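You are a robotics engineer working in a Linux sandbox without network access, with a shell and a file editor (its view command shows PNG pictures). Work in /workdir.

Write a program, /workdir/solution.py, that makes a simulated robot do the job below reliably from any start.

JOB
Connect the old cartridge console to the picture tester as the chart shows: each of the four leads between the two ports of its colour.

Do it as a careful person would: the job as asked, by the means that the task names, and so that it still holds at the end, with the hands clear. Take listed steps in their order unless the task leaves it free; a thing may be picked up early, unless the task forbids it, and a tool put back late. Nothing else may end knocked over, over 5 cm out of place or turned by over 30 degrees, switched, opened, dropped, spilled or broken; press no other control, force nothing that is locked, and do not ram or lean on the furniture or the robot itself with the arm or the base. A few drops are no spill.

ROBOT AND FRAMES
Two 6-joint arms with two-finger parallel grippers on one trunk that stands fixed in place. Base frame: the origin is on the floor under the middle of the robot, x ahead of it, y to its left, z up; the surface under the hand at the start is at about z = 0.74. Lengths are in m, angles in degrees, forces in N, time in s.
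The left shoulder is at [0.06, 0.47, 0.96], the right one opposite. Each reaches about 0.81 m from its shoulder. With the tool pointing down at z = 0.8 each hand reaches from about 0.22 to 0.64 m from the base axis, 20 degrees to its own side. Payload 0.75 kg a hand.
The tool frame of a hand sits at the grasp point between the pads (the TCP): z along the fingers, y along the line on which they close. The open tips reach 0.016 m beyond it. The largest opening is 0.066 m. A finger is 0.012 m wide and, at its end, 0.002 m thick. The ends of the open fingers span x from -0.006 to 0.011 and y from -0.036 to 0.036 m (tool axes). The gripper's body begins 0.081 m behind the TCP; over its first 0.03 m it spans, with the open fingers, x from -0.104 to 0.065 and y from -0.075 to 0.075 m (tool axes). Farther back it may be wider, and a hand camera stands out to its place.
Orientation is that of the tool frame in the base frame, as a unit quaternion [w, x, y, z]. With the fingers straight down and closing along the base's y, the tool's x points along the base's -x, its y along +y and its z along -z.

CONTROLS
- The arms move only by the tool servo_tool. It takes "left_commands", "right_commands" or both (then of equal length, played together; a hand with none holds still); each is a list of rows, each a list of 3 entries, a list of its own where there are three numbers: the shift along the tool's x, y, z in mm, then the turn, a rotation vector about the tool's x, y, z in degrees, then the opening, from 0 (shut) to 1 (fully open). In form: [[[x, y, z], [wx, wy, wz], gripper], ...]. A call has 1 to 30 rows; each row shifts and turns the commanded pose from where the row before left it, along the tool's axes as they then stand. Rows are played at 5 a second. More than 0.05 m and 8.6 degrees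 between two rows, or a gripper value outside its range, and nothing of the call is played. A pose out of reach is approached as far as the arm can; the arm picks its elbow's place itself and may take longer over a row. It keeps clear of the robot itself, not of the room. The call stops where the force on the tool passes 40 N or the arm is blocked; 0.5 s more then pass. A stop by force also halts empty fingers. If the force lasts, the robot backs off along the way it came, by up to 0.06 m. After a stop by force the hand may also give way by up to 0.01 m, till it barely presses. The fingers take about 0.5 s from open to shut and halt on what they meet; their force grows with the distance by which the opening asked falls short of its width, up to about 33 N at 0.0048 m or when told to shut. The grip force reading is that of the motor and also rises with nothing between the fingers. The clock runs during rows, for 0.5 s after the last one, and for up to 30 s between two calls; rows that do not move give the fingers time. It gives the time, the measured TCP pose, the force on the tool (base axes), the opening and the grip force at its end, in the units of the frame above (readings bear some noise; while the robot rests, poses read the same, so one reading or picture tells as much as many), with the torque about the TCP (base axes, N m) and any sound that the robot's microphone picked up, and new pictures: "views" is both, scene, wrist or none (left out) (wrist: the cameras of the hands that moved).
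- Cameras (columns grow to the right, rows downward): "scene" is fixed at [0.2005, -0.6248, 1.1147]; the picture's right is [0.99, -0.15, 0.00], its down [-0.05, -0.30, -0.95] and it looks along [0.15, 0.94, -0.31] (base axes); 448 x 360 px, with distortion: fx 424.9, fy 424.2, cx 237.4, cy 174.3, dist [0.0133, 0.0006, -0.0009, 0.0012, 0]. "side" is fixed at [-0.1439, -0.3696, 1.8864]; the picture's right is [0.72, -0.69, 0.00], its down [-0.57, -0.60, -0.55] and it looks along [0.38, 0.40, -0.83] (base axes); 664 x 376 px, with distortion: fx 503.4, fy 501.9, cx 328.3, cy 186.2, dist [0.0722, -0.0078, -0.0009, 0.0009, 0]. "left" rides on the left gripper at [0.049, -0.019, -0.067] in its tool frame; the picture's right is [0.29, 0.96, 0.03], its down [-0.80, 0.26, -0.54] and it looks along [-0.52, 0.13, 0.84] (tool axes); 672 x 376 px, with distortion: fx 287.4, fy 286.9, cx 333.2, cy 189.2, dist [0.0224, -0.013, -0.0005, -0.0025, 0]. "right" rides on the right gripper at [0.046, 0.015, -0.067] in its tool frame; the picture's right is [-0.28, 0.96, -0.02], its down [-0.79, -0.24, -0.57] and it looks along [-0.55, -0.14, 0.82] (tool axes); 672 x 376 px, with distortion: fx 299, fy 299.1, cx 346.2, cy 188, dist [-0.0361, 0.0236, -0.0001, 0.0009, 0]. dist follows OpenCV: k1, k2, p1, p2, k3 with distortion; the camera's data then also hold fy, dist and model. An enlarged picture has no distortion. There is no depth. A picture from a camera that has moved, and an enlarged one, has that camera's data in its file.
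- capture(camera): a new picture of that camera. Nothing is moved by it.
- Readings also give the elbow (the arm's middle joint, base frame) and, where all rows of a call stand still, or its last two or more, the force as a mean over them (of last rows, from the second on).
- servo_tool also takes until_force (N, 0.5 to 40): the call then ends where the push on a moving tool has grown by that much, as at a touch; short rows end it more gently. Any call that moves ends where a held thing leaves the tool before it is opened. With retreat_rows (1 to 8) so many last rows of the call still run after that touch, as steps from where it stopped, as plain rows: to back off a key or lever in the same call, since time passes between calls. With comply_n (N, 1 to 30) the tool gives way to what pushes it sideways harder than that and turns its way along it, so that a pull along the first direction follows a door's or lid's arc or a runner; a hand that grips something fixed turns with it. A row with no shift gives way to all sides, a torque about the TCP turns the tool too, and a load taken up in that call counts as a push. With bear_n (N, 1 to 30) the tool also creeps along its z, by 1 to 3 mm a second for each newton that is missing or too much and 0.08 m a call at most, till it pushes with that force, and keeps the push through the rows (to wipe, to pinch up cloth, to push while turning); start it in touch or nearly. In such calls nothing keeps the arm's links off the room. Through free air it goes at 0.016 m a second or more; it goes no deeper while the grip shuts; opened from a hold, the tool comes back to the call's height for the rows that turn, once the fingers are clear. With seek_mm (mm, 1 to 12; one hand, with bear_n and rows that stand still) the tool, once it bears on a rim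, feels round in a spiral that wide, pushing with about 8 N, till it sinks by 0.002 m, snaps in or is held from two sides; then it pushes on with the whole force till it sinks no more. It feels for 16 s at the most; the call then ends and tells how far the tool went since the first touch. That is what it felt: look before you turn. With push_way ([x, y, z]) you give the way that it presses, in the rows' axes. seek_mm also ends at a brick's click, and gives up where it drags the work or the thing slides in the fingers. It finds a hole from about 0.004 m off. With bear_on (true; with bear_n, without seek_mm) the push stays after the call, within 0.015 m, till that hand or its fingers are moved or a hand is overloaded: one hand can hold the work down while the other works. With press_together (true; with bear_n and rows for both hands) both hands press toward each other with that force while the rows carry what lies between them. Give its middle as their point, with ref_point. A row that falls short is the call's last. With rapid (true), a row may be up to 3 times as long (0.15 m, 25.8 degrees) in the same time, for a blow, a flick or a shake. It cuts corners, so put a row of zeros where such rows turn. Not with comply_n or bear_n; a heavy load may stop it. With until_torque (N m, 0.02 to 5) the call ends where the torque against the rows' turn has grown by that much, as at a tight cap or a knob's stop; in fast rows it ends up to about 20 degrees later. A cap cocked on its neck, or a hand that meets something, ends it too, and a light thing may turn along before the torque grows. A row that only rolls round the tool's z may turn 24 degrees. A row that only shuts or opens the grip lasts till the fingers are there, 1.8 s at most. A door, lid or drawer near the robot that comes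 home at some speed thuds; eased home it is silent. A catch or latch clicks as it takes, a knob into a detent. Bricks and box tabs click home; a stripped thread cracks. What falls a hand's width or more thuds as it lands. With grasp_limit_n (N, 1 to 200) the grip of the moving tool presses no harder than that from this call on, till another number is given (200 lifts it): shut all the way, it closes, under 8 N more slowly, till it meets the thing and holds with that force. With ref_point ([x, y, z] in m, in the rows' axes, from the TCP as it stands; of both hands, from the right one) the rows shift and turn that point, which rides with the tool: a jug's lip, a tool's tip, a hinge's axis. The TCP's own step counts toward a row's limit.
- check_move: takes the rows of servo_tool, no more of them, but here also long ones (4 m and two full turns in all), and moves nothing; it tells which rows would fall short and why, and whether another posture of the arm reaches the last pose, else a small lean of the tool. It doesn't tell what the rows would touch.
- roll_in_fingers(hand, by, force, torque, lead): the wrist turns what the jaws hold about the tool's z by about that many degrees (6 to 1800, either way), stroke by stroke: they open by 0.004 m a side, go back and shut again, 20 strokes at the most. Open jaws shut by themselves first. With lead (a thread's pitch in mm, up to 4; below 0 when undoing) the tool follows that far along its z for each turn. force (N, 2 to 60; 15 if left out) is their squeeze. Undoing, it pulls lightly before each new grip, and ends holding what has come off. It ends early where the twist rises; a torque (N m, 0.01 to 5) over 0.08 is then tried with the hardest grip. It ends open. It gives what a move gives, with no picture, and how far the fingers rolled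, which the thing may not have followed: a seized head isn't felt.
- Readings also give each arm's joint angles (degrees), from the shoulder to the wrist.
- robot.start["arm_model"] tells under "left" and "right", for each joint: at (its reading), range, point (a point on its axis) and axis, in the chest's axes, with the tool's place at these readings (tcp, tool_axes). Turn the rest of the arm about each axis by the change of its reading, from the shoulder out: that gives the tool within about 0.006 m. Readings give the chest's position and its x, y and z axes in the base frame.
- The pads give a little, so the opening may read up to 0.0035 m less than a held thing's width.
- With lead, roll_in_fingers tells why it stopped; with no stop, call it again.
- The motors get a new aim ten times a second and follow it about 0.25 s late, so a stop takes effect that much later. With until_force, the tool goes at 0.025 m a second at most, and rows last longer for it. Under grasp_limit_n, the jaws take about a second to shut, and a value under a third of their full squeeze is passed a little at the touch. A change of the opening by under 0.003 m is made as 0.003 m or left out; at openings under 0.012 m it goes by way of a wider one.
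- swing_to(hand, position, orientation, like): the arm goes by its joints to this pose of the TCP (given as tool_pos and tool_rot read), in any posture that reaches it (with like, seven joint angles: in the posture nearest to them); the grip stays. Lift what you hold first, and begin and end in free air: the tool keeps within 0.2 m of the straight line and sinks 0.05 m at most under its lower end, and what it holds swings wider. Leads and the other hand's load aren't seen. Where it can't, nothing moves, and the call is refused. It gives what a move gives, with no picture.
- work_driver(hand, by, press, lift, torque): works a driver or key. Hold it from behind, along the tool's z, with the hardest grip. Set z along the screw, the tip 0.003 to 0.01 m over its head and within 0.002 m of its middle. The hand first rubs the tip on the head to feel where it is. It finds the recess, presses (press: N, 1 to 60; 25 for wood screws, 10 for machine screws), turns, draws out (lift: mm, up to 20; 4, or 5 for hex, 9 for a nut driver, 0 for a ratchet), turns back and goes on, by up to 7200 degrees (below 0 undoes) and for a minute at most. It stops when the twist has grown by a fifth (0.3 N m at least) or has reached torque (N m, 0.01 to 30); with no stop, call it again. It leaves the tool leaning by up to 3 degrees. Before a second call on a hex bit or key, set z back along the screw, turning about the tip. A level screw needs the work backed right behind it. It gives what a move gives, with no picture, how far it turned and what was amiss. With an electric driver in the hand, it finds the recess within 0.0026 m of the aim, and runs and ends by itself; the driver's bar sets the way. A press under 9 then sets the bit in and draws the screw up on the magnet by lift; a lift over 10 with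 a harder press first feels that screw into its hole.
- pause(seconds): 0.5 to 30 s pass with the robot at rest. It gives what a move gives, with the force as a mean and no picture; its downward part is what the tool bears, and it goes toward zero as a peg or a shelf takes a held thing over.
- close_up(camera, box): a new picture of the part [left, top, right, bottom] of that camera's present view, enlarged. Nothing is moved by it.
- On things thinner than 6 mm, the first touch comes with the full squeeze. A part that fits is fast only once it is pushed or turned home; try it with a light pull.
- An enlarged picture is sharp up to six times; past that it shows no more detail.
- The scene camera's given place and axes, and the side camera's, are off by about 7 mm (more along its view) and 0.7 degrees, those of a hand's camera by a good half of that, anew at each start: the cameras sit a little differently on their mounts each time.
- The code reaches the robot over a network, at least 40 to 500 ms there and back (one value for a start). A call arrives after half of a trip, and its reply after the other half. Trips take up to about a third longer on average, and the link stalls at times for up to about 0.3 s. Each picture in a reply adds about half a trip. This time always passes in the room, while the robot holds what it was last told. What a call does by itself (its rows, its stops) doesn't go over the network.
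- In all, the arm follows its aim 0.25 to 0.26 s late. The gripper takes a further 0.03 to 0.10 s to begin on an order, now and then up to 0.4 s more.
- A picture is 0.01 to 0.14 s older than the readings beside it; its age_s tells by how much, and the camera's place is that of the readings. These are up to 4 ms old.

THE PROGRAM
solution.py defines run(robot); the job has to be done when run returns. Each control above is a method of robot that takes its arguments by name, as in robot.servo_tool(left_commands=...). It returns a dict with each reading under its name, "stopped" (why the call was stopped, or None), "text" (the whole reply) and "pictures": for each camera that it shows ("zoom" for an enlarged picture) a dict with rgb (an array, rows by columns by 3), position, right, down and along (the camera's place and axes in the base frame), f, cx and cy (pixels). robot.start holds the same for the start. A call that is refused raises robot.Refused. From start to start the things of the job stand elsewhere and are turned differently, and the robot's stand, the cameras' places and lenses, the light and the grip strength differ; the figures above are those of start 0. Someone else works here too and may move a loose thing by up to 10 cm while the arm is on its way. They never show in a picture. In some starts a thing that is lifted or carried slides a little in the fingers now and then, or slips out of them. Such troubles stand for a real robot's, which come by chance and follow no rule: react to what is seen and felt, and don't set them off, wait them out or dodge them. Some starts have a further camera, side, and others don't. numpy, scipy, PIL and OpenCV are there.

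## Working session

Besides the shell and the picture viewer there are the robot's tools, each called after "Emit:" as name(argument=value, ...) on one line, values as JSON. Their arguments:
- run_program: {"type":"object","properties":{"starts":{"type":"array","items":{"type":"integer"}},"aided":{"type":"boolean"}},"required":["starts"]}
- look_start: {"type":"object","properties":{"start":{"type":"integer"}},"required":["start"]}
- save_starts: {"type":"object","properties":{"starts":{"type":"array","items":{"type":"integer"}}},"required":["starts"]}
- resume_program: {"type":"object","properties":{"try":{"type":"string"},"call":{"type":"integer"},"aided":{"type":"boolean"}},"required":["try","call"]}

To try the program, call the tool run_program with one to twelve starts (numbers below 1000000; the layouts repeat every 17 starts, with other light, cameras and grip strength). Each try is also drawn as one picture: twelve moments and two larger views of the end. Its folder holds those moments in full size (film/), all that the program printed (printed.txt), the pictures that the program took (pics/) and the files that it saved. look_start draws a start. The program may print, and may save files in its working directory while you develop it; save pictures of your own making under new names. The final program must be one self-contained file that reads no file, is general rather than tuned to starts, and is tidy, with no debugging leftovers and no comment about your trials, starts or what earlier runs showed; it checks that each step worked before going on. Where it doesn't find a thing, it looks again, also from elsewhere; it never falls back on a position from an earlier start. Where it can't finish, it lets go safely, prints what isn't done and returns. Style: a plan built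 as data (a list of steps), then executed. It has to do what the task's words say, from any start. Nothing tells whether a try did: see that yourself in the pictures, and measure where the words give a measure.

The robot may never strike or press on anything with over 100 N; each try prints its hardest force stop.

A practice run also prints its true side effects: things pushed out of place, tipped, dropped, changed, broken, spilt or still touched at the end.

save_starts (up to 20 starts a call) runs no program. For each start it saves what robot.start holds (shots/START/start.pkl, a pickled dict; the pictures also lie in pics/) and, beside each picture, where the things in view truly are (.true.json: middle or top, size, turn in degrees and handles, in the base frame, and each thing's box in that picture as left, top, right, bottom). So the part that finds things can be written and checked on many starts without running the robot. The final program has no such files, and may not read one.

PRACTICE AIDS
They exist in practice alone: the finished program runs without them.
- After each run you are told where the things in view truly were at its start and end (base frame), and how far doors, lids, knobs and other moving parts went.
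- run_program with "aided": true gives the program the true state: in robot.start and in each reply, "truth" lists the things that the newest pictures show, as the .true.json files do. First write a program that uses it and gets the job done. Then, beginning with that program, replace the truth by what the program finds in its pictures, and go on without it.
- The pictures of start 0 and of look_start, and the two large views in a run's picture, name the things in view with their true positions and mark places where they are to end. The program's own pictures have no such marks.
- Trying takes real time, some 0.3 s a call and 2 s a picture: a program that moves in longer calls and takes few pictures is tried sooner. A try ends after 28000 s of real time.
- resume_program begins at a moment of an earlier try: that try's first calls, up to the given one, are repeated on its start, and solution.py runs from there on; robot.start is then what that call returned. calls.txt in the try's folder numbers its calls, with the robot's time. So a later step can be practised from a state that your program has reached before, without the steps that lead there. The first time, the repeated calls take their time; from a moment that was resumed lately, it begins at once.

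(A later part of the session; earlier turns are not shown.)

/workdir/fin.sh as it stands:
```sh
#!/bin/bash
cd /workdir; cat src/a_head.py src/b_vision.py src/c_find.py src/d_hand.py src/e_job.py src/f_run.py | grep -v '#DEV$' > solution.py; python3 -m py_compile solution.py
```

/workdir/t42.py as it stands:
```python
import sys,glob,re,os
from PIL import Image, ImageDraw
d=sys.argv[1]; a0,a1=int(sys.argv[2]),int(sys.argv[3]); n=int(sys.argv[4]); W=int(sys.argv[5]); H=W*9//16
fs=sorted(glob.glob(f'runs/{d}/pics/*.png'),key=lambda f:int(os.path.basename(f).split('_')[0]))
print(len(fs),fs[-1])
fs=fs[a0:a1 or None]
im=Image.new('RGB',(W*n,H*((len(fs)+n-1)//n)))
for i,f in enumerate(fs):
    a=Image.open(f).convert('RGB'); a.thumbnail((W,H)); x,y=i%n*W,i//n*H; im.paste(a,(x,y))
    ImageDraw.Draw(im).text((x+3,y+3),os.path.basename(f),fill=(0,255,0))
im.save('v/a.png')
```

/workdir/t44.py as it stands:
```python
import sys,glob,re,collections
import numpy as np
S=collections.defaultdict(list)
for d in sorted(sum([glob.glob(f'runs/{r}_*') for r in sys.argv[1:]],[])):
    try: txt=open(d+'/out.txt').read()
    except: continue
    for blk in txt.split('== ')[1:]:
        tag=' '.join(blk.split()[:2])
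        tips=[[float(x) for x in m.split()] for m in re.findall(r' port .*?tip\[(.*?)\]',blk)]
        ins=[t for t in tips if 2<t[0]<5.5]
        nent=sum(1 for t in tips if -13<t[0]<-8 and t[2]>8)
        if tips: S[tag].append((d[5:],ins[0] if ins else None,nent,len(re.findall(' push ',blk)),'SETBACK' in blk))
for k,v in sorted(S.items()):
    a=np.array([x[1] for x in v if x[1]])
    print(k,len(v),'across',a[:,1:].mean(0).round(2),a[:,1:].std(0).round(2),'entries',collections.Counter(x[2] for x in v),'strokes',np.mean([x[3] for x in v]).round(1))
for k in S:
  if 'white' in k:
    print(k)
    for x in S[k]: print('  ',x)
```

Emit:
run_program(starts=[60013,80,4019,2008,123456,54])

```text
start 60013: the program ran to its end; ended at 964 s after 785 calls; force stops 0; side effects: none; picture: runs/062_start60013/film.png
truly, at the start (base frame, m): red lead middle [0.238, -0.036, 0.745]; red plug middle [0.256, 0.247, 0.748], turned -4.0 degrees; red plug middle [0.221, -0.318, 0.748], turned -4.0 degrees; black lead middle [0.288, -0.028, 0.745]; black plug middle [0.299, 0.255, 0.748], turned -2.0 degrees; black plug middle [0.278, -0.312, 0.748], turned -2.0 degrees; yellow lead middle [0.333, -0.107, 0.745]; yellow plug middle [0.312, 0.175, 0.748], turned 5.0 degrees; yellow plug middle [0.358, -0.389, 0.748], turned 4.0 degrees; white lead middle [0.371, -0.007, 0.745]; white plug middle [0.387, 0.272, 0.748], turned -6.0 degrees; white plug middle [0.33, -0.28, 0.748], turned -25.0 degrees; old cartridge console middle [0.458, 0.051, 0.787], turned -92.0 degrees; picture tester middle [0.445, -0.195, 0.783], turned -83.0 degrees; wiring chart middle [0.642, -0.02, 0.884], turned -93.0 degrees; light switch rocker middle [0.722, -0.496,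 1.195], turned to 7.0 degrees (shut -7.0, open 7.0)
truly, at the end (base frame, m): red lead middle [0.308, -0.071, 0.755]; red plug middle [0.387, 0.003, 0.777], turned 83.0 degrees; red plug middle [0.381, -0.175, 0.776], turned 97.0 degrees; black lead middle [0.305, -0.065, 0.754]; black plug middle [0.404, 0.134, 0.776], turned -92.0 degrees; black plug middle [0.395, -0.273, 0.776], turned 98.0 degrees; yellow lead middle [0.314, -0.117, 0.754]; yellow plug middle [0.397, 0.078, 0.776], turned -92.0 degrees; yellow plug middle [0.386, -0.22, 0.778], turned 92.0 degrees; white lead middle [0.345, -0.013, 0.756]; white plug middle [0.392, 0.04, 0.777], turned -103.0 degrees; white plug middle [0.376, -0.139, 0.778], turned -76.0 degrees; picture tester middle [0.45, -0.197, 0.783], turned -82.0 degrees; light switch rocker middle [0.722, -0.496, 1.195], turned to 7.0 degrees (shut -7.0, open 7.0)
truly, parts that move: light switch rocker turns from -7 (shut) to 7 (open) degrees: 7 at the start, 7 to 7 on the way, 7 at the end

start 80: the program ran to its end; ended at 860 s after 662 calls; force stops 0; side effects: none; picture: runs/062_start80/film.png
truly, at the start (base frame, m): red lead middle [0.266, 0.068, 0.748]; red plug middle [0.247, 0.351, 0.751], turned 4.0 degrees; red plug middle [0.285, -0.214, 0.751], turned 4.0 degrees; black lead middle [0.299, 0.102, 0.748]; black plug middle [0.284, 0.385, 0.751], turned 3.0 degrees; black plug middle [0.315, -0.182, 0.751], turned 3.0 degrees; yellow lead middle [0.382, -0.013, 0.748]; yellow plug middle [0.343, 0.267, 0.751], turned 8.0 degrees; yellow plug middle [0.422, -0.293, 0.751], turned 8.0 degrees; white lead middle [0.428, 0.07, 0.748]; white plug middle [0.415, 0.353, 0.751],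 turned 0.0 degrees; white plug middle [0.442, -0.213, 0.751], turned 3.0 degrees; old cartridge console middle [0.485, 0.204, 0.79], turned -81.0 degrees; picture tester middle [0.506, -0.038, 0.786], turned -86.0 degrees; wiring chart middle [0.691, 0.082, 0.889], turned -87.0 degrees
truly, at the end (base frame, m): red lead middle [0.322, 0.054, 0.761]; red plug middle [0.428, 0.135, 0.781], turned -97.0 degrees; red plug middle [0.437, -0.013, 0.78], turned 96.0 degrees; black lead middle [0.321, 0.076, 0.757]; black plug middle [0.413, 0.268, 0.779], turned -79.0 degrees; black plug middle [0.445, -0.112, 0.78], turned 95.0 degrees; yellow lead middle [0.369, 0.008, 0.759]; yellow plug middle [0.419, 0.211, 0.78], turned -81.0 degrees; yellow plug middle [0.439, -0.057, 0.782], turned 79.0 degrees; white lead middle [0.36, 0.063, 0.758]; white plug middle [0.423, 0.173, 0.779], turned -77.0 degrees; white plug middle [0.434, 0.025, 0.78], turned -83.0 degrees; old cartridge console middle [0.486, 0.208, 0.79], turned -83.0 degrees
truly, parts that move: light switch rocker turns from -7 (shut) to 7 (open) degrees: 7 at the start, 7 to 7 on the way, 7 at the end

start 4019: the program ran to its end; ended at 839 s after 723 calls; force stops 0; side effects: none; picture: runs/062_start4019/film.png
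truly, at the start (base frame, m): red lead middle [0.271, 0.061, 0.74]; red plug middle [0.259, 0.344, 0.743], turned 2.0 degrees; red plug middle [0.283, -0.221, 0.743], turned 2.0 degrees; black lead middle [0.37, -0.059, 0.74]; black plug middle [0.317, 0.218, 0.743], turned 11.0 degrees; black plug middle [0.422, -0.336, 0.743], turned 7.0 degrees; yellow lead middle [0.411, 0.068, 0.743]; yellow plug middle [0.444, 0.345, 0.743], turned 173.0 degrees; yellow plug middle [0.362, -0.207, 0.743], turned -6.0 degrees; white lead middle [0.401, 0.005, 0.74]; white plug middle [0.368, 0.285, 0.743], turned 8.0 degrees; white plug middle [0.444, -0.274, 0.743], turned 8.0 degrees; old cartridge console middle [0.51, 0.162, 0.783], turned -87.0 degrees; picture tester middle [0.498, -0.113, 0.778], turned -87.0 degrees; wiring chart middle [0.706, 0.009, 0.868], turned -87.0 degrees
truly, at the end (base frame, m): red lead middle [0.313, 0.036, 0.754]; red plug middle [0.442, 0.11, 0.772], turned -91.0 degrees; red plug middle [0.431, -0.09, 0.772], turned 96.0 degrees; black lead middle [0.382, 0.004, 0.75]; black plug middle [0.446, 0.242, 0.772], turned -87.0 degrees; black plug middle [0.44, -0.188, 0.773], turned -81.0 degrees; yellow lead middle [0.374, 0.058, 0.752]; yellow plug middle [0.444, 0.186, 0.772], turned 91.0 degrees; yellow plug middle [0.435, -0.133, 0.772], turned 95.0 degrees; white lead middle [0.362, -0.005, 0.752]; white plug middle [0.442, 0.148, 0.772], turned 89.0 degrees; white plug middle [0.428, -0.052, 0.772], turned 93.0 degrees; old cartridge console middle [0.509, 0.172, 0.783], turned -92.0 degrees

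start 2008: the program ran to its end; ended at 831 s after 620 calls; force stops 0; side effects: none; picture: runs/062_start2008/film.png
truly, at the start (base frame, m): red lead middle [0.332, -0.021, 0.741]; red plug middle [0.387, 0.256, 0.744], turned -11.0 degrees; red plug middle [0.277, -0.299, 0.744], turned -11.0 degrees; black lead middle [0.357, -0.147, 0.742]; black plug middle [0.358, 0.135, 0.745], turned -7.0 degrees; black plug middle [0.352, -0.428, 0.744], turned -1.0 degrees; yellow lead middle [0.354, -0.148, 0.741]; yellow plug middle [0.41, 0.13, 0.744], turned -11.0 degrees; yellow plug middle [0.3, -0.425, 0.744], turned -11.0 degrees; white lead middle [0.388, -0.083, 0.743]; white plug middle [0.438, 0.196, 0.744], turned -12.0 degrees; white plug middle [0.324, -0.357, 0.744], turned 170.0 degrees; picture tester middle [0.498, -0.245, 0.78], turned -111.0 degrees; old cartridge console middle [0.523, 0.002, 0.784], turned -108.0 degrees
truly, at the end (base frame, m): red lead middle [0.343, -0.05, 0.751]; red plug middle [0.438, -0.03, 0.774], turned -112.0 degrees; red plug middle [0.447, -0.194, 0.774], turned 67.0 degrees; black lead middle [0.379, -0.099, 0.752]; black plug middle [0.486, 0.096, 0.773], turned -107.0 degrees; black plug middle [0.412, -0.287, 0.774], turned -111.0 degrees; yellow lead middle [0.362, -0.136, 0.751]; yellow plug middle [0.465, 0.042, 0.773], turned -106.0 degrees; yellow plug middle [0.431, -0.235, 0.775], turned 60.0 degrees; white lead middle [0.387, -0.066, 0.755]; white plug middle [0.451, 0.007, 0.774], turned -112.0 degrees; white plug middle [0.46, -0.157, 0.773], turned -109.0 degrees; picture tester middle [0.498, -0.245, 0.78], turned -111.0 degrees

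start 123456: the program ran to its end; ended at 870 s after 654 calls; force stops 0; side effects: none; picture: runs/062_start123456/film.png
truly, at the start (base frame, m): red lead middle [0.332, -0.021, 0.741]; red plug middle [0.387, 0.256, 0.744], turned -11.0 degrees; red plug middle [0.277, -0.299, 0.744], turned -11.0 degrees; black lead middle [0.357, -0.147, 0.742]; black plug middle [0.358, 0.135, 0.745], turned -7.0 degrees; black plug middle [0.352, -0.428, 0.744], turned -1.0 degrees; yellow lead middle [0.354, -0.148, 0.741]; yellow plug middle [0.41, 0.13, 0.744], turned -11.0 degrees; yellow plug middle [0.3, -0.425, 0.744], turned -11.0 degrees; white lead middle [0.388, -0.083, 0.743]; white plug middle [0.438, 0.196, 0.744], turned -12.0 degrees; white plug middle [0.324, -0.357, 0.744], turned 170.0 degrees; picture tester middle [0.498, -0.245, 0.78], turned -111.0 degrees; old cartridge console middle [0.523, 0.002, 0.784], turned -108.0 degrees; wiring chart middle [0.713, -0.116, 0.868], turned -95.0 degrees; light switch rocker middle [0.755, -0.567, 1.192], turned to 7.0 degrees (shut -7.0, open 7.0)
truly, at the end (base frame, m): red lead middle [0.349, -0.048, 0.75]; red plug middle [0.438, -0.028, 0.774], turned -113.0 degrees; red plug middle [0.447, -0.195, 0.773], turned 72.0 degrees; black lead middle [0.373, -0.101, 0.752]; black plug middle [0.489, 0.096, 0.773], turned -109.0 degrees; black plug middle [0.413, -0.289, 0.774], turned 70.0 degrees; yellow lead middle [0.364, -0.136, 0.751]; yellow plug middle [0.468, 0.043, 0.773], turned -107.0 degrees; yellow plug middle [0.432, -0.237, 0.775], turned 59.0 degrees; white lead middle [0.378, -0.066, 0.757]; white plug middle [0.453, 0.008, 0.774], turned -113.0 degrees;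 white plug middle [0.46, -0.159, 0.774], turned -110.0 degrees; picture tester middle [0.499, -0.247, 0.78], turned -110.0 degrees
truly, parts that move: light switch rocker turns from -7 (shut) to 7 (open) degrees: 7 at the start, 7 to 7 on the way, 7 at the end

start 54: the program ran to its end; ended at 939 s after 689 calls; force stops 0; side effects: none; picture: runs/062_start54/film.png
truly, at the start (base frame, m): red lead middle [0.238, -0.036, 0.745]; red plug middle [0.256, 0.247, 0.748], turned -4.0 degrees; red plug middle [0.221, -0.318, 0.748], turned -4.0 degrees; black lead middle [0.288, -0.028, 0.745]; black plug middle [0.299, 0.255, 0.748], turned -2.0 degrees; black plug middle [0.278, -0.312, 0.748], turned -2.0 degrees; yellow lead middle [0.333, -0.107, 0.745]; yellow plug middle [0.312, 0.175, 0.748], turned 5.0 degrees; yellow plug middle [0.358, -0.389, 0.748], turned 4.0 degrees; white lead middle [0.371, -0.007, 0.745]; white plug middle [0.387, 0.272, 0.748], turned -6.0 degrees; white plug middle [0.331, -0.281, 0.748], turned -26.0 degrees; picture tester middle [0.445, -0.195, 0.783], turned -83.0 degrees; old cartridge console middle [0.458, 0.051, 0.787], turned -92.0 degrees; wiring chart middle [0.642, -0.02, 0.884], turned -93.0 degrees
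truly, at the end (base frame, m): red lead middle [0.292, -0.08, 0.756]; red plug middle [0.385, 0.0, 0.777], turned 84.0 degrees; red plug middle [0.38, -0.177, 0.776], turned -86.0 degrees; black lead middle [0.301, -0.068, 0.752]; black plug middle [0.401, 0.131, 0.776], turned -92.0 degrees; black plug middle [0.396, -0.274, 0.777], turned 98.0 degrees; yellow lead middle [0.318, -0.123, 0.754]; yellow plug middle [0.395, 0.075, 0.776], turned -93.0 degrees; yellow plug middle [0.388, -0.219, 0.778], turned 90.0 degrees; white lead middle [0.318, -0.061, 0.758]; white plug middle [0.39, 0.037, 0.777], turned -99.0 degrees; white plug middle [0.375, -0.14, 0.776], turned -79.0 degrees; picture tester middle [0.45, -0.197, 0.783], turned -82.0 degrees
```

```bash
cd /workdir && ./fin.sh; grep -H -E "SETBACK|CRASH|lying \w+ None|pop|thud|regrip" runs/062_*/out.txt | cut -c1-170; grep -c snap runs/062_*/out.txt; python t44.py 062 | head -8; grep -h -B2 -A3 -E "lying \w+ None" runs/062_*/out.txt | grep -v sink | cut -c1-120 | head -40; awk 'length>120' solution.py; wc -l solution.py; diff solution_v8.py solution.py
```

```text
runs/062_start123456/out.txt:  #118 regrip 0.0092
runs/062_start123456/out.txt:  #291 regrip 0.01
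runs/062_start2008/out.txt:  #101 regrip 0.0099
runs/062_start80/out.txt:  #40 lying white None []
runs/062_start80/out.txt:  #40 lying white None []
runs/062_start80/out.txt:  #40 lying white None []
runs/062_start123456/out.txt:8
runs/062_start2008/out.txt:8
runs/062_start4019/out.txt:8
runs/062_start54/out.txt:8
runs/062_start60013/out.txt:8
runs/062_start80/out.txt:8
console black 6 across [-0.07 -0.82] [0.14 0.25] entries Counter({1: 6}) strokes 5.0
console red 6 across [-0.2  -0.67] [0.06 0.24] entries Counter({1: 5, 0: 1}) strokes 2.8
console white 6 across [-0.43 -1.15] [0.32 0.56] entries Counter({1: 6}) strokes 3.7
console yellow 6 across [-0.22 -0.8 ] [0.15 0.24] entries Counter({1: 6}) strokes 4.0
tester black 6 across [ 0.04 -0.82] [0.15 0.42] entries Counter({1: 6}) strokes 2.8
tester red 6 across [ 0.05 -0.73] [0.18 0.24] entries Counter({1: 6}) strokes 2.3
tester white 6 across [ 0.4  -0.38] [0.61 0.89] entries Counter({1: 5, 0: 1}) strokes 2.5
tester yellow 6 across [ 0.28 -0.95] [0.21 0.31] entries Counter({1: 6}) strokes 2.3
== console white t=62
  #35 survey white [401 366 736] 93 [(59, 0.96), (32, 0.78)]
  #40 lying white None []
  #40 lying white None []
  #40 lying white None []
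  #42 lying white [426 361 756] 94 [(53, 0.82), (52, 0.67)]
  #45 lying white [423 365 757] 94 [(51, 0.85)]
1315 solution.py
34a35,36
> # How much too near to the camera a held plug of each colour looks.
> RANGE_BIAS = {"red": 0, "yellow": -0.1 * MM, "white": 1.1 * MM, "black": -0.5 * MM}
39a42,44
> # Where plugs are looked for: so far ahead of their device's panel, and so far outward from it.
> SURVEY = [(-0.1, 0.13), (-0.1, 0.25), (-0.2, 0.22), (-0.1, 0), (-0.18, 0.1), (-0.02, 0.2), (-0.18, -0.04),
>           (-0.1, -0.13), (0, 0.3), (-0.14, 0.35)]
501c506,507
<     return best.pose if best.share > 0.65 and best.count > 16 else None
---
>     plug = best.pose.moved(unit(best.pose.p - picture.camera.p) * RANGE_BIAS[colour])
>     return plug if best.share > 0.65 and best.count > 16 else None
801a808
>         self.misses = {colour: [] for colour in CHANNEL}      # the grips that have failed on a plug as it lies
848,849c855,856
<         places += [(self.panel.p[0] + ahead, self.panel.p[1] + aside * hand.outward, 0.32)
<                    for ahead, aside in ((-0.1, 0.13), (-0.1, 0.25), (-0.1, 0), (-0.18, 0.1), (-0.02, 0.2))]
---
>         places += [(max(self.panel.p[0] + ahead, PLATE_EDGE + 0.06), self.panel.p[1] + aside * hand.outward, 0.32)
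>                    for ahead, aside in SURVEY]
864,870c871,884
<         """Measure a plug on the table from close by. Gives its pose and the picture."""
<         picture = self.hand.look()
<         for rise in (0, reach / 2, -reach / 2):
<             plug = find_plug(picture, colour, self.lying[colour].moved(Z * rise), reach, swerve=40, least=1.05)
<             if plug:
<                 self.lying[colour] = plug.level()
<                 return self.lying[colour], picture
---
>         """Measure a plug on the table from close by, peering round the fingers if need be.
>         Gives its pose and the picture."""
>         hand = self.hand
>         spots = [hand.aim.moved((Z + side * hand.aim.R[:, 1]) * reach / 2) for side in (1, -1)]
>         room = min(self.clearance(hand.aim), 0.012)
>         for spot in [None] + [spot for spot in spots if self.clearance(spot) > room]:
>             if spot:
>                 hand.glide(spot)
>             picture = hand.look()
>             for rise in (0, reach / 2, -reach / 2):
>                 plug = find_plug(picture, colour, self.lying[colour].moved(Z * rise), reach, swerve=40, least=1.05)
>                 if plug:
>                     self.lying[colour] = plug.level()
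>                     return self.lying[colour], picture
912,913c926,927
<     def any_grip(self, plug):
<         """The grip with the most room round it."""
---
>     def any_grip(self, plug, misses):
>         """The grip with the most room round it, and unlike those that have failed."""
918c932,933
<             options.append((room - 0.3 * abs(roll) - 0.1 * abs(tilt) - flip / 60, grip))
---
>             failures = sum(np.linalg.norm(grip.way_to(miss)[3:]) < 0.2 for miss in misses)
>             options.append((room - 0.3 * abs(roll) - 0.1 * abs(tilt) - flip / 60 - 6 * failures, grip))
949a965
>         self.misses[colour].append(grip)
959a976
>         self.misses[colour].clear()
1009c1026
<             if grip:
---
>             if grip and len(self.misses[colour]) < 2:
1011c1028
<             grip = self.any_grip(self.lying[colour])
---
>             grip = self.any_grip(self.lying[colour], self.misses[colour])
1053,1056c1070,1076
<         """Bring the tip to a place on its way to the port, and look at the port from there."""
<         self.hand.settle(self.line_up(colour, turn(X, roll) @ place, roll), self.tip(colour), MM * np.array([2, 4, 4]))
<         if not (self.see_port(colour) or self.see_panel(self.panel, 0.03)):
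<             raise Setback("the port is not where it was")
---
>         """Bring the tip to a place on its way to the port, and look at the port from there or from higher up."""
>         for rise in (0, 20):
>             goal = self.line_up(colour, turn(X, roll) @ (place + Z * rise), roll)
>             self.hand.settle(goal, self.tip(colour), MM * np.array([2, 4, 4]))
>             if self.see_port(colour) or self.see_panel(self.panel, 0.03):
>                 return
>         raise Setback("the port is not where it was")
1079a1100,1101
>             if self.held.R[2, 0] < np.sin(np.radians(TILT / 2)):
>                 raise Setback("the plug has turned in the fingers")
```

Emit:
run_program(starts=[1701,3404,5105,6806,8508,17009,34010,51011,170013,340014,510015,850003])

```text
start 1701: the program ran to its end; ended at 1263 s after 757 calls; force stops 0; side effects: none; picture: runs/063_start1701/film.png
truly, at the start (base frame, m): red lead middle [0.337, 0.176, 0.748]; red plug middle [0.361, 0.457, 0.75], turned -6.0 degrees; red plug middle [0.308, -0.104, 0.75], turned -5.0 degrees; black lead middle [0.334, 0.035, 0.748]; black plug middle [0.38, 0.313, 0.75], turned -19.0 degrees; black plug middle [0.307, -0.247, 0.75], turned -5.0 degrees; yellow lead middle [0.406, 0.172, 0.747]; yellow plug middle [0.426, 0.455, 0.75], turned -4.0 degrees; yellow plug middle [0.387, -0.111, 0.75], turned -4.0 degrees; white lead middle [0.454, 0.149, 0.747]; white plug middle [0.485, 0.431, 0.75], turned -6.0 degrees; white plug middle [0.423, -0.133, 0.75], turned -6.0 degrees; picture tester middle [0.535, -0.07, 0.786], turned -89.0 degrees; old cartridge console middle [0.546, 0.247, 0.791], turned -87.0 degrees
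truly, at the end (base frame, m): red lead middle [0.38, 0.128, 0.759]; red plug middle [0.478, 0.182, 0.78], turned -93.0 degrees; red plug middle [0.468, -0.041, 0.781], turned 84.0 degrees; black lead middle [0.397, 0.085, 0.762]; black plug middle [0.476, 0.319, 0.78], turned -84.0 degrees; black plug middle [0.469, -0.143, 0.781], turned 90.0 degrees; yellow lead middle [0.385, 0.125, 0.758]; yellow plug middle [0.476, 0.26, 0.78], turned -91.0 degrees; yellow plug middle [0.468, -0.086, 0.78], turned -89.0 degrees; white lead middle [0.378, 0.11, 0.756]; white plug middle [0.478, 0.221, 0.779], turned -86.0 degrees; white plug middle [0.466, -0.002, 0.78], turned -113.0 degrees; old cartridge console middle [0.545, 0.249, 0.791], turned -89.0 degrees
truly, parts that move: light switch rocker turns from -7 (shut) to 7 (open) degrees: 7 at the start, 7 to 7 on the way, 7 at the end

start 3404: the program ran to its end; ended at 799 s after 656 calls; force stops 0; side effects: none; picture: runs/063_start3404/film.png
truly, at the start (base frame, m): red lead middle [0.297, 0.018, 0.739]; red plug middle [0.279, 0.301, 0.743], turned 3.0 degrees; red plug middle [0.313, -0.266, 0.743], turned 3.0 degrees; black lead middle [0.358, 0.082, 0.741]; black plug middle [0.349, 0.36, 0.743], turned 0.0 degrees; black plug middle [0.351, -0.196, 0.743], turned -2.0 degrees; yellow lead middle [0.353, -0.044, 0.74]; yellow plug middle [0.358, 0.237, 0.743], turned 2.0 degrees; yellow plug middle [0.339, -0.325, 0.743], turned 0.0 degrees; white lead middle [0.444, -0.012, 0.739]; white plug middle [0.411, 0.27, 0.743], turned 7.0 degrees; white plug middle [0.476, -0.294, 0.743], turned 7.0 degrees; picture tester middle [0.523, -0.087, 0.779], turned -77.0 degrees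; old cartridge console middle [0.523, 0.175, 0.784], turned -89.0 degrees; wiring chart middle [0.711, 0.049, 0.88], turned -86.0 degrees
truly, at the end (base frame, m): red lead middle [0.326, 0.012, 0.752]; red plug middle [0.452, 0.112, 0.773], turned -93.0 degrees; red plug middle [0.447, -0.073, 0.773], turned 101.0 degrees; black lead middle [0.381, 0.033, 0.746]; black plug middle [0.455, 0.251, 0.772], turned -88.0 degrees; black plug middle [0.472, -0.173, 0.773], turned 104.0 degrees; yellow lead middle [0.372, -0.017, 0.751]; yellow plug middle [0.454, 0.191, 0.773], turned -90.0 degrees; yellow plug middle [0.458, -0.118, 0.773], turned 103.0 degrees; white lead middle [0.349, 0.012, 0.753]; white plug middle [0.453, 0.152, 0.772], turned 91.0 degrees; white plug middle [0.438, -0.034, 0.773], turned 103.0 degrees; old cartridge console middle [0.522, 0.178, 0.784], turned -91.0 degrees

start 5105: the program ran to its end; ended at 1036 s after 781 calls; force stops 0; side effects: none; picture: runs/063_start5105/film.png
truly, at the start (base frame, m): red lead middle [0.254, -0.014, 0.739]; red plug middle [0.246, 0.269, 0.743], turned 2.0 degrees; red plug middle [0.262, -0.298, 0.743], turned 2.0 degrees; black lead middle [0.316, -0.087, 0.739]; black plug middle [0.289, 0.196, 0.743], turned 5.0 degrees; black plug middle [0.343, -0.37, 0.743], turned 5.0 degrees; yellow lead middle [0.332, 0.034, 0.739]; yellow plug middle [0.318, 0.317, 0.743], turned 3.0 degrees; yellow plug middle [0.348, -0.25, 0.743], turned 3.0 degrees; white lead middle [0.398, 0.033, 0.739]; white plug middle [0.393, 0.316, 0.743], turned 1.0 degrees; white plug middle [0.402, -0.251, 0.743], turned 1.0 degrees; picture tester middle [0.495, -0.138, 0.779], turned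 -90.0 degrees; old cartridge console middle [0.477, 0.118, 0.783], turned -96.0 degrees; wiring chart middle [0.667, -0.025, 0.861], turned -89.0 degrees
truly, at the end (base frame, m): red lead middle [0.31, -0.039, 0.753]; red plug middle [0.405, 0.059, 0.772], turned -94.0 degrees; red plug middle [0.425, -0.112, 0.773], turned 92.0 degrees; black lead middle [0.337, -0.029, 0.75]; black plug middle [0.416, 0.195, 0.772], turned -92.0 degrees; black plug middle [0.43, -0.213, 0.773], turned 85.0 degrees; yellow lead middle [0.341, 0.028, 0.75]; yellow plug middle [0.411, 0.136, 0.772], turned -92.0 degrees; yellow plug middle [0.427, -0.157, 0.772], turned -88.0 degrees; white lead middle [0.335, 0.007, 0.75]; white plug middle [0.408, 0.098, 0.772], turned -92.0 degrees; white plug middle [0.424, -0.073, 0.772], turned 95.0 degrees

start 6806: the program ran to its end; ended at 998 s after 725 calls; force stops 0; side effects: none; picture: runs/063_start6806/film.png
truly, at the start (base frame, m): red lead middle [0.294, 0.101, 0.749]; red plug middle [0.267, 0.383, 0.752], turned 5.0 degrees; red plug middle [0.32, -0.181, 0.752], turned 5.0 degrees; black lead middle [0.333, 0.031, 0.749]; black plug middle [0.316, 0.314, 0.752], turned 3.0 degrees; black plug middle [0.351, -0.252, 0.752], turned 3.0 degrees; yellow lead middle [0.381, 0.124, 0.749]; yellow plug middle [0.356, 0.406, 0.752], turned 5.0 degrees; yellow plug middle [0.406, -0.158, 0.752], turned 5.0 degrees; white lead middle [0.415, 0.121, 0.749]; white plug middle [0.389, 0.403, 0.752], turned 5.0 degrees; white plug middle [0.44, -0.162, 0.752], turned 5.0 degrees; picture tester middle [0.536, -0.012, 0.787], turned -84.0 degrees; old cartridge console middle [0.492, 0.295, 0.791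], turned -85.0 degrees; wiring chart middle [0.72, 0.134, 0.883], turned -86.0 degrees
truly, at the end (base frame, m): red lead middle [0.324, 0.101, 0.759]; red plug middle [0.434, 0.226, 0.781], turned -87.0 degrees; red plug middle [0.468, 0.006, 0.781], turned 93.0 degrees; black lead middle [0.379, 0.12, 0.76]; black plug middle [0.424, 0.36, 0.78], turned -71.0 degrees; black plug middle [0.482, -0.093, 0.781], turned 96.0 degrees; yellow lead middle [0.379, 0.129, 0.756]; yellow plug middle [0.428, 0.303, 0.781], turned -87.0 degrees; yellow plug middle [0.474, -0.038, 0.781], turned 100.0 degrees; white lead middle [0.378, 0.108, 0.759]; white plug middle [0.431, 0.264, 0.781], turned -85.0 degrees; white plug middle [0.462, 0.043, 0.781], turned 100.0 degrees; old cartridge console middle [0.495, 0.296, 0.791], turned -86.0 degrees

start 8508: the program ran to its end; ended at 1002 s after 775 calls; force stops 0; side effects: none; picture: runs/063_start8508/film.png
truly, at the start (base frame, m): red lead middle [0.294, 0.077, 0.737]; red plug middle [0.31, 0.359, 0.74], turned -3.0 degrees; red plug middle [0.277, -0.206, 0.74], turned -3.0 degrees; black lead middle [0.321, 0.141, 0.737]; black plug middle [0.321, 0.425, 0.74], turned 0.0 degrees; black plug middle [0.321, -0.142, 0.74], turned 0.0 degrees; yellow lead middle [0.396, 0.175, 0.737]; yellow plug middle [0.431, 0.456, 0.74], turned -7.0 degrees; yellow plug middle [0.36, -0.105, 0.74], turned -7.0 degrees; white lead middle [0.404, 0.079, 0.738]; white plug middle [0.398, 0.361, 0.74], turned 1.0 degrees; white plug middle [0.408, -0.204, 0.74], turned 1.0 degrees; picture tester middle [0.514, -0.037, 0.774], turned -99.0 degrees; old cartridge console middle [0.518, 0.225, 0.778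], turned -101.0 degrees; wiring chart middle [0.712, 0.101, 0.866], turned -91.0 degrees
truly, at the end (base frame, m): red lead middle [0.324, 0.079, 0.746]; red plug middle [0.441, 0.166, 0.768], turned -96.0 degrees; red plug middle [0.453, -0.002, 0.768], turned -92.0 degrees; black lead middle [0.346, 0.121, 0.744]; black plug middle [0.457, 0.296, 0.768], turned -85.0 degrees; black plug middle [0.441, -0.098, 0.768], turned 85.0 degrees; yellow lead middle [0.375, 0.067, 0.746]; yellow plug middle [0.45, 0.24, 0.768], turned -94.0 degrees; yellow plug middle [0.448, -0.044, 0.768], turned -96.0 degrees; white lead middle [0.384, 0.062, 0.748]; white plug middle [0.445, 0.203, 0.768], turned -92.0 degrees; white plug middle [0.458, 0.035, 0.768], turned -94.0 degrees; old cartridge console middle [0.513, 0.223, 0.778], turned -96.0 degrees
truly, parts that move: light switch rocker turns from -7 (shut) to 7 (open) degrees: 7 at the start, 7 to 7 on the way, 7 at the end

start 17009: the program ran to its end; ended at 1374 s after 1010 calls; force stops 0; side effects: none; picture: runs/063_start17009/film.png
truly, at the start (base frame, m): red lead middle [0.222, -0.048, 0.733]; red plug middle [0.254, 0.234, 0.736], turned -6.0 degrees; red plug middle [0.19, -0.33, 0.736], turned -6.0 degrees; black lead middle [0.275, -0.036, 0.733]; black plug middle [0.302, 0.247, 0.736], turned -5.0 degrees; black plug middle [0.248, -0.319, 0.736], turned -6.0 degrees; yellow lead middle [0.307, -0.032, 0.733]; yellow plug middle [0.334, 0.251, 0.736], turned -5.0 degrees; yellow plug middle [0.282, -0.315, 0.736], turned -5.0 degrees; white lead middle [0.368, -0.094, 0.733]; white plug middle [0.386, 0.189, 0.736], turned -4.0 degrees; white plug middle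 [0.351, -0.377, 0.736], turned -4.0 degrees; old cartridge console middle [0.467, 0.111, 0.777], turned -95.0 degrees; picture tester middle [0.434, -0.165, 0.773], turned -95.0 degrees; wiring chart middle [0.643, -0.063, 0.867], turned -95.0 degrees
truly, at the end (base frame, m): red lead middle [0.271, -0.06, 0.742]; red plug middle [0.392, 0.052, 0.767], turned -98.0 degrees; red plug middle [0.184, -0.297, 0.736], turned -7.0 degrees; black lead middle [0.305, -0.024, 0.743]; black plug middle [0.406, 0.19, 0.766], turned -93.0 degrees; black plug middle [0.387, -0.229, 0.766], turned 83.0 degrees; yellow lead middle [0.308, -0.021, 0.742]; yellow plug middle [0.4, 0.132, 0.766], turned -95.0 degrees; yellow plug middle [0.394, -0.172, 0.767], turned -94.0 degrees; white lead middle [0.317, -0.058, 0.748]; white plug middle [0.396, 0.091, 0.766], turned 83.0 degrees; white plug middle [0.406, -0.088, 0.767], turned -94.0 degrees; light switch rocker middle [0.696, -0.51, 1.183], turned to 7.0 degrees (shut -7.0, open 7.0); picture tester middle [0.464, -0.167, 0.773], turned -98.0 degrees
truly, parts that move: light switch rocker turns from -7 (shut) to 7 (open) degrees: 7 at the start, 7 to 7 on the way, 7 at the end
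connect tester red: stopped in row 3 (right hand): the held thing left the tool; the commanded pose is now the measured one
connect tester red: there is no bare place for the plug
connect tester red: the fingers do not meet anything
connect tester red: there is no bare place for the plug
connect tester red: there is no bare place for the plug
connect tester red: there is no bare place for the plug
Not done: the red lead is not connected to the tester.

start 34010: the program ran to its end; ended at 1239 s after 863 calls; force stops 0; side effects: none; picture: runs/063_start34010/film.png
truly, at the start (base frame, m): red lead middle [0.34, 0.16, 0.736]; red plug middle [0.399, 0.436, 0.739], turned -14.0 degrees; red plug middle [0.28, -0.115, 0.739], turned -6.0 degrees; black lead middle [0.339, 0.089, 0.739]; black plug middle [0.344, 0.37, 0.739], turned -4.0 degrees; black plug middle [0.297, -0.187, 0.739], turned 166.0 degrees; yellow lead middle [0.364, 0.086, 0.736]; yellow plug middle [0.393, 0.368, 0.739], turned -7.0 degrees; yellow plug middle [0.337, -0.197, 0.739], turned -5.0 degrees; white lead middle [0.401, 0.065, 0.736]; white plug middle [0.428, 0.348, 0.739], turned -5.0 degrees; white plug middle [0.374, -0.217, 0.739], turned -5.0 degrees; picture tester middle [0.485, -0.048, 0.776], turned -97.0 degrees; old cartridge console middle [0.519, 0.241, 0.78], turned -89.0 degrees; wiring chart middle [0.694, 0.074, 0.861], turned -92.0 degrees
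truly, at the end (base frame, m): red lead middle [0.345, 0.123, 0.75]; red plug middle [0.452, 0.172, 0.77], turned 94.0 degrees; red plug middle [0.422, -0.008, 0.769], turned 85.0 degrees; black lead middle [0.347, 0.085, 0.744]; black plug middle [0.451, 0.309, 0.769], turned -86.0 degrees; black plug middle [0.41, -0.11, 0.769], turned -99.0 degrees; yellow lead middle [0.351, 0.09, 0.751]; yellow plug middle [0.45, 0.25, 0.769], turned -81.0 degrees; yellow plug middle [0.416, -0.053, 0.769], turned 85.0 degrees; white lead middle [0.344, 0.08, 0.754]; white plug middle [0.452, 0.212, 0.769], turned -80.0 degrees; white plug middle [0.427, 0.03, 0.77], turned -95.0 degrees; old cartridge console middle [0.519, 0.241, 0.78], turned -89.0 degrees
truly, parts that move: light switch rocker turns from -7 (shut) to 7 (open) degrees: 7 at the start, 7 to 7 on the way, 7 at the end
connect console red: the port is not where it was

start 51011: the program ran to its end; ended at 882 s after 679 calls; force stops 0; side effects: none; picture: runs/063_start51011/film.png
truly, at the start (base frame, m): red lead middle [0.311, 0.029, 0.742]; red plug middle [0.307, 0.312, 0.745], turned 1.0 degrees; red plug middle [0.316, -0.255, 0.745], turned 0.0 degrees; black lead middle [0.339, 0.117, 0.743]; black plug middle [0.367, 0.4, 0.745], turned -5.0 degrees; black plug middle [0.278, -0.155, 0.746], turned -38.0 degrees; yellow lead middle [0.396, 0.025, 0.745]; yellow plug middle [0.39, 0.299, 0.745], turned 21.0 degrees; yellow plug middle [0.368, -0.254, 0.745], turned 176.0 degrees; white lead middle [0.426, 0.146, 0.742]; white plug middle [0.466, 0.426, 0.745], turned -8.0 degrees; white plug middle [0.369, -0.131, 0.745], turned -17.0 degrees; picture tester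 middle [0.507, -0.096, 0.781], turned -67.0 degrees; old cartridge console middle [0.518, 0.175, 0.786], turned -95.0 degrees; wiring chart middle [0.713, 0.091, 0.881], turned -96.0 degrees
truly, at the end (base frame, m): red lead middle [0.327, 0.011, 0.752]; red plug middle [0.442, 0.12, 0.775], turned -96.0 degrees; red plug middle [0.432, -0.095, 0.775], turned 113.0 degrees; black lead middle [0.389, 0.025, 0.761]; black plug middle [0.459, 0.254, 0.774], turned -84.0 degrees; black plug middle [0.473, -0.187, 0.776], turned 100.0 degrees; yellow lead middle [0.369, -0.002, 0.752]; yellow plug middle [0.451, 0.197, 0.774], turned -100.0 degrees; yellow plug middle [0.449, -0.136, 0.775], turned -67.0 degrees; white lead middle [0.363, 0.094, 0.753]; white plug middle [0.447, 0.159, 0.775], turned -101.0 degrees; white plug middle [0.417, -0.059, 0.775], turned 114.0 degrees; old cartridge console middle [0.517, 0.177, 0.786], turned -97.0 degrees

start 170013: the program ran to its end; ended at 977 s after 742 calls; force stops 0; side effects: none; picture: runs/063_start170013/film.png
truly, at the start (base frame, m): red lead middle [0.247, -0.042, 0.749]; red plug middle [0.26, 0.241, 0.752], turned -3.0 degrees; red plug middle [0.233, -0.325, 0.752], turned -3.0 degrees; black lead middle [0.306, 0.063, 0.751]; black plug middle [0.326, 0.342, 0.752], turned -5.0 degrees; black plug middle [0.266, -0.214, 0.752], turned -5.0 degrees; yellow lead middle [0.303, -0.045, 0.749]; yellow plug middle [0.395, 0.21, 0.753], turned -47.0 degrees; yellow plug middle [0.278, -0.325, 0.752], turned -4.0 degrees; white lead middle [0.36, 0.03, 0.749]; white plug middle [0.385, 0.312, 0.752], turned -5.0 degrees; white plug middle [0.336, -0.253, 0.752], turned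 -5.0 degrees; old cartridge console middle [0.468, 0.116, 0.793], turned -113.0 degrees; picture tester middle [0.442, -0.15, 0.789], turned -99.0 degrees; wiring chart middle [0.661, -0.004, 0.881], turned -94.0 degrees
truly, at the end (base frame, m): red lead middle [0.277, -0.032, 0.76]; red plug middle [0.405, 0.071, 0.782], turned 72.0 degrees; red plug middle [0.382, -0.11, 0.783], turned 75.0 degrees; black lead middle [0.328, 0.023, 0.76]; black plug middle [0.457, 0.198, 0.782], turned -102.0 degrees; black plug middle [0.368, -0.211, 0.782], turned 86.0 degrees; yellow lead middle [0.313, -0.036, 0.76]; yellow plug middle [0.435, 0.144, 0.782], turned -106.0 degrees; yellow plug middle [0.377, -0.155, 0.783], turned 78.0 degrees; white lead middle [0.333, 0.028, 0.765]; white plug middle [0.42, 0.108, 0.782], turned -109.0 degrees; white plug middle [0.389, -0.072, 0.783], turned 82.0 degrees; picture tester middle [0.446, -0.151, 0.789], turned -98.0 degrees

start 340014: the program ran to its end; ended at 1039 s after 745 calls; force stops 0; side effects: none; picture: runs/063_start340014/film.png
truly, at the start (base frame, m): red lead middle [0.325, 0.001, 0.736]; red plug middle [0.293, 0.279, 0.739], turned 6.0 degrees; red plug middle [0.354, -0.277, 0.739], turned 4.0 degrees; black lead middle [0.32, 0.071, 0.737]; black plug middle [0.347, 0.353, 0.739], turned -4.0 degrees; black plug middle [0.313, -0.212, 0.739], turned -2.0 degrees; yellow lead middle [0.367, 0.068, 0.736]; yellow plug middle [0.383, 0.351, 0.739], turned -4.0 degrees; yellow plug middle [0.36, -0.214, 0.739], turned 0.0 degrees; white lead middle [0.401, 0.067, 0.736]; white plug middle [0.419, 0.349, 0.739], turned -4.0 degrees; white plug middle [0.384, -0.215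, 0.739], turned -4.0 degrees; picture tester middle [0.484, -0.059, 0.774], turned -90.0 degrees; old cartridge console middle [0.513, 0.213, 0.779], turned -81.0 degrees
truly, at the end (base frame, m): red lead middle [0.342, 0.011, 0.749]; red plug middle [0.459, 0.144, 0.768], turned -81.0 degrees; red plug middle [0.421, -0.027, 0.769], turned 80.0 degrees; black lead middle [0.341, 0.071, 0.744]; black plug middle [0.443, 0.276, 0.768], turned -80.0 degrees; black plug middle [0.42, -0.125, 0.768], turned 89.0 degrees; yellow lead middle [0.339, 0.048, 0.747]; yellow plug middle [0.449, 0.219, 0.768], turned -82.0 degrees; yellow plug middle [0.42, -0.07, 0.768], turned 88.0 degrees; white lead middle [0.335, 0.062, 0.752]; white plug middle [0.455, 0.182, 0.768], turned -80.0 degrees; white plug middle [0.421, 0.011, 0.768], turned -90.0 degrees; old cartridge console middle [0.516, 0.216, 0.779], turned -83.0 degrees
truly, parts that move: light switch rocker turns from -7 (shut) to 7 (open) degrees: 7 at the start, 7 to 7 on the way, 7 at the end

start 510015: the program ran to its end; ended at 1035 s after 673 calls; force stops 0; side effects: none; picture: runs/063_start510015/film.png
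truly, at the start (base frame, m): red lead middle [0.273, 0.042, 0.736]; red plug middle [0.273, 0.325, 0.739], turned 0.0 degrees; red plug middle [0.272, -0.241, 0.739], turned 0.0 degrees; black lead middle [0.316, 0.024, 0.736]; black plug middle [0.308, 0.308, 0.739], turned 2.0 degrees; black plug middle [0.325, -0.26, 0.739], turned 2.0 degrees; yellow lead middle [0.355, 0.037, 0.736]; yellow plug middle [0.349, 0.32, 0.739], turned 1.0 degrees; yellow plug middle [0.361, -0.246, 0.739], turned 1.0 degrees; white lead middle [0.422, 0.042, 0.736]; white plug middle [0.391, 0.323, 0.739], turned 6.0 degrees; white plug middle [0.453, -0.24, 0.739], turned 6.0 degrees; picture tester middle [0.497, -0.067, 0.775], turned -86.0 degrees; old cartridge console middle [0.486, 0.211, 0.779], turned -100.0 degrees
truly, at the end (base frame, m): red lead middle [0.298, 0.048, 0.747]; red plug middle [0.407, 0.162, 0.769], turned -108.0 degrees; red plug middle [0.429, -0.042, 0.769], turned 92.0 degrees; black lead middle [0.352, 0.07, 0.751]; black plug middle [0.435, 0.293, 0.768], turned -98.0 degrees; black plug middle [0.436, -0.141, 0.769], turned 94.0 degrees; yellow lead middle [0.349, 0.037, 0.748]; yellow plug middle [0.423, 0.238, 0.768], turned -102.0 degrees; yellow plug middle [0.432, -0.086, 0.769], turned 90.0 degrees; white lead middle [0.337, 0.048, 0.745]; white plug middle [0.415, 0.2, 0.768], turned 79.0 degrees; white plug middle [0.426, -0.004, 0.768], turned 104.0 degrees; old cartridge console middle [0.486, 0.213, 0.779], turned -102.0 degrees
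truly, parts that move: light switch rocker turns from -7 (shut) to 7 (open) degrees: 7 at the start, 7 to 7 on the way, 7 at the end

start 850003: the program ran to its end; ended at 1233 s after 810 calls; force stops 0; side effects: none; picture: runs/063_start850003/film.png
truly, at the start (base frame, m): red lead middle [0.238, -0.036, 0.745]; red plug middle [0.256, 0.247, 0.748], turned -4.0 degrees; red plug middle [0.221, -0.318, 0.748], turned -4.0 degrees; black lead middle [0.288, -0.028, 0.745]; black plug middle [0.299, 0.255, 0.748], turned -2.0 degrees; black plug middle [0.278, -0.312, 0.748], turned -2.0 degrees; yellow lead middle [0.333, -0.107, 0.745]; yellow plug middle [0.312, 0.175, 0.748], turned 5.0 degrees; yellow plug middle [0.358, -0.389, 0.748], turned 4.0 degrees; white lead middle [0.371, -0.007, 0.745]; white plug middle [0.387, 0.272, 0.748], turned -6.0 degrees; white plug middle [0.33, -0.28, 0.748], turned -25.0 degrees; picture tester middle [0.445, -0.195, 0.783], turned -83.0 degrees; old cartridge console middle [0.458, 0.051, 0.787], turned -92.0 degrees; wiring chart middle [0.642, -0.02, 0.884], turned -93.0 degrees
truly, at the end (base frame, m): red lead middle [0.291, -0.103, 0.757]; red plug middle [0.392, -0.004, 0.777], turned 85.0 degrees; red plug middle [0.379, -0.175, 0.776], turned 98.0 degrees; black lead middle [0.297, -0.071, 0.755]; black plug middle [0.402, 0.127, 0.776], turned -89.0 degrees; black plug middle [0.393, -0.273, 0.777], turned 96.0 degrees; yellow lead middle [0.324, -0.126, 0.757]; yellow plug middle [0.397, 0.071, 0.776], turned -88.0 degrees; yellow plug middle [0.384, -0.219, 0.777], turned 97.0 degrees; white lead middle [0.336, -0.068, 0.759]; white plug middle [0.395, 0.033, 0.777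], turned -103.0 degrees; white plug middle [0.372, -0.138, 0.777], turned -75.0 degrees; picture tester middle [0.448, -0.197, 0.783], turned -82.0 degrees; light switch rocker middle [0.722, -0.496, 1.195], turned to 7.0 degrees (shut -7.0, open 7.0)
truly, parts that move: light switch rocker turns from -7 (shut) to 7 (open) degrees: 7 at the start, 7 to 7 on the way, 7 at the end
```

```bash
cd /workdir && rm -rf src_v9; cp -r src src_v9; cp solution.py solution_v9.py; python t42.py 063_start17009 13 37 4 400
```

```text
187 runs/063_start17009/pics/1067_zoom.png
```

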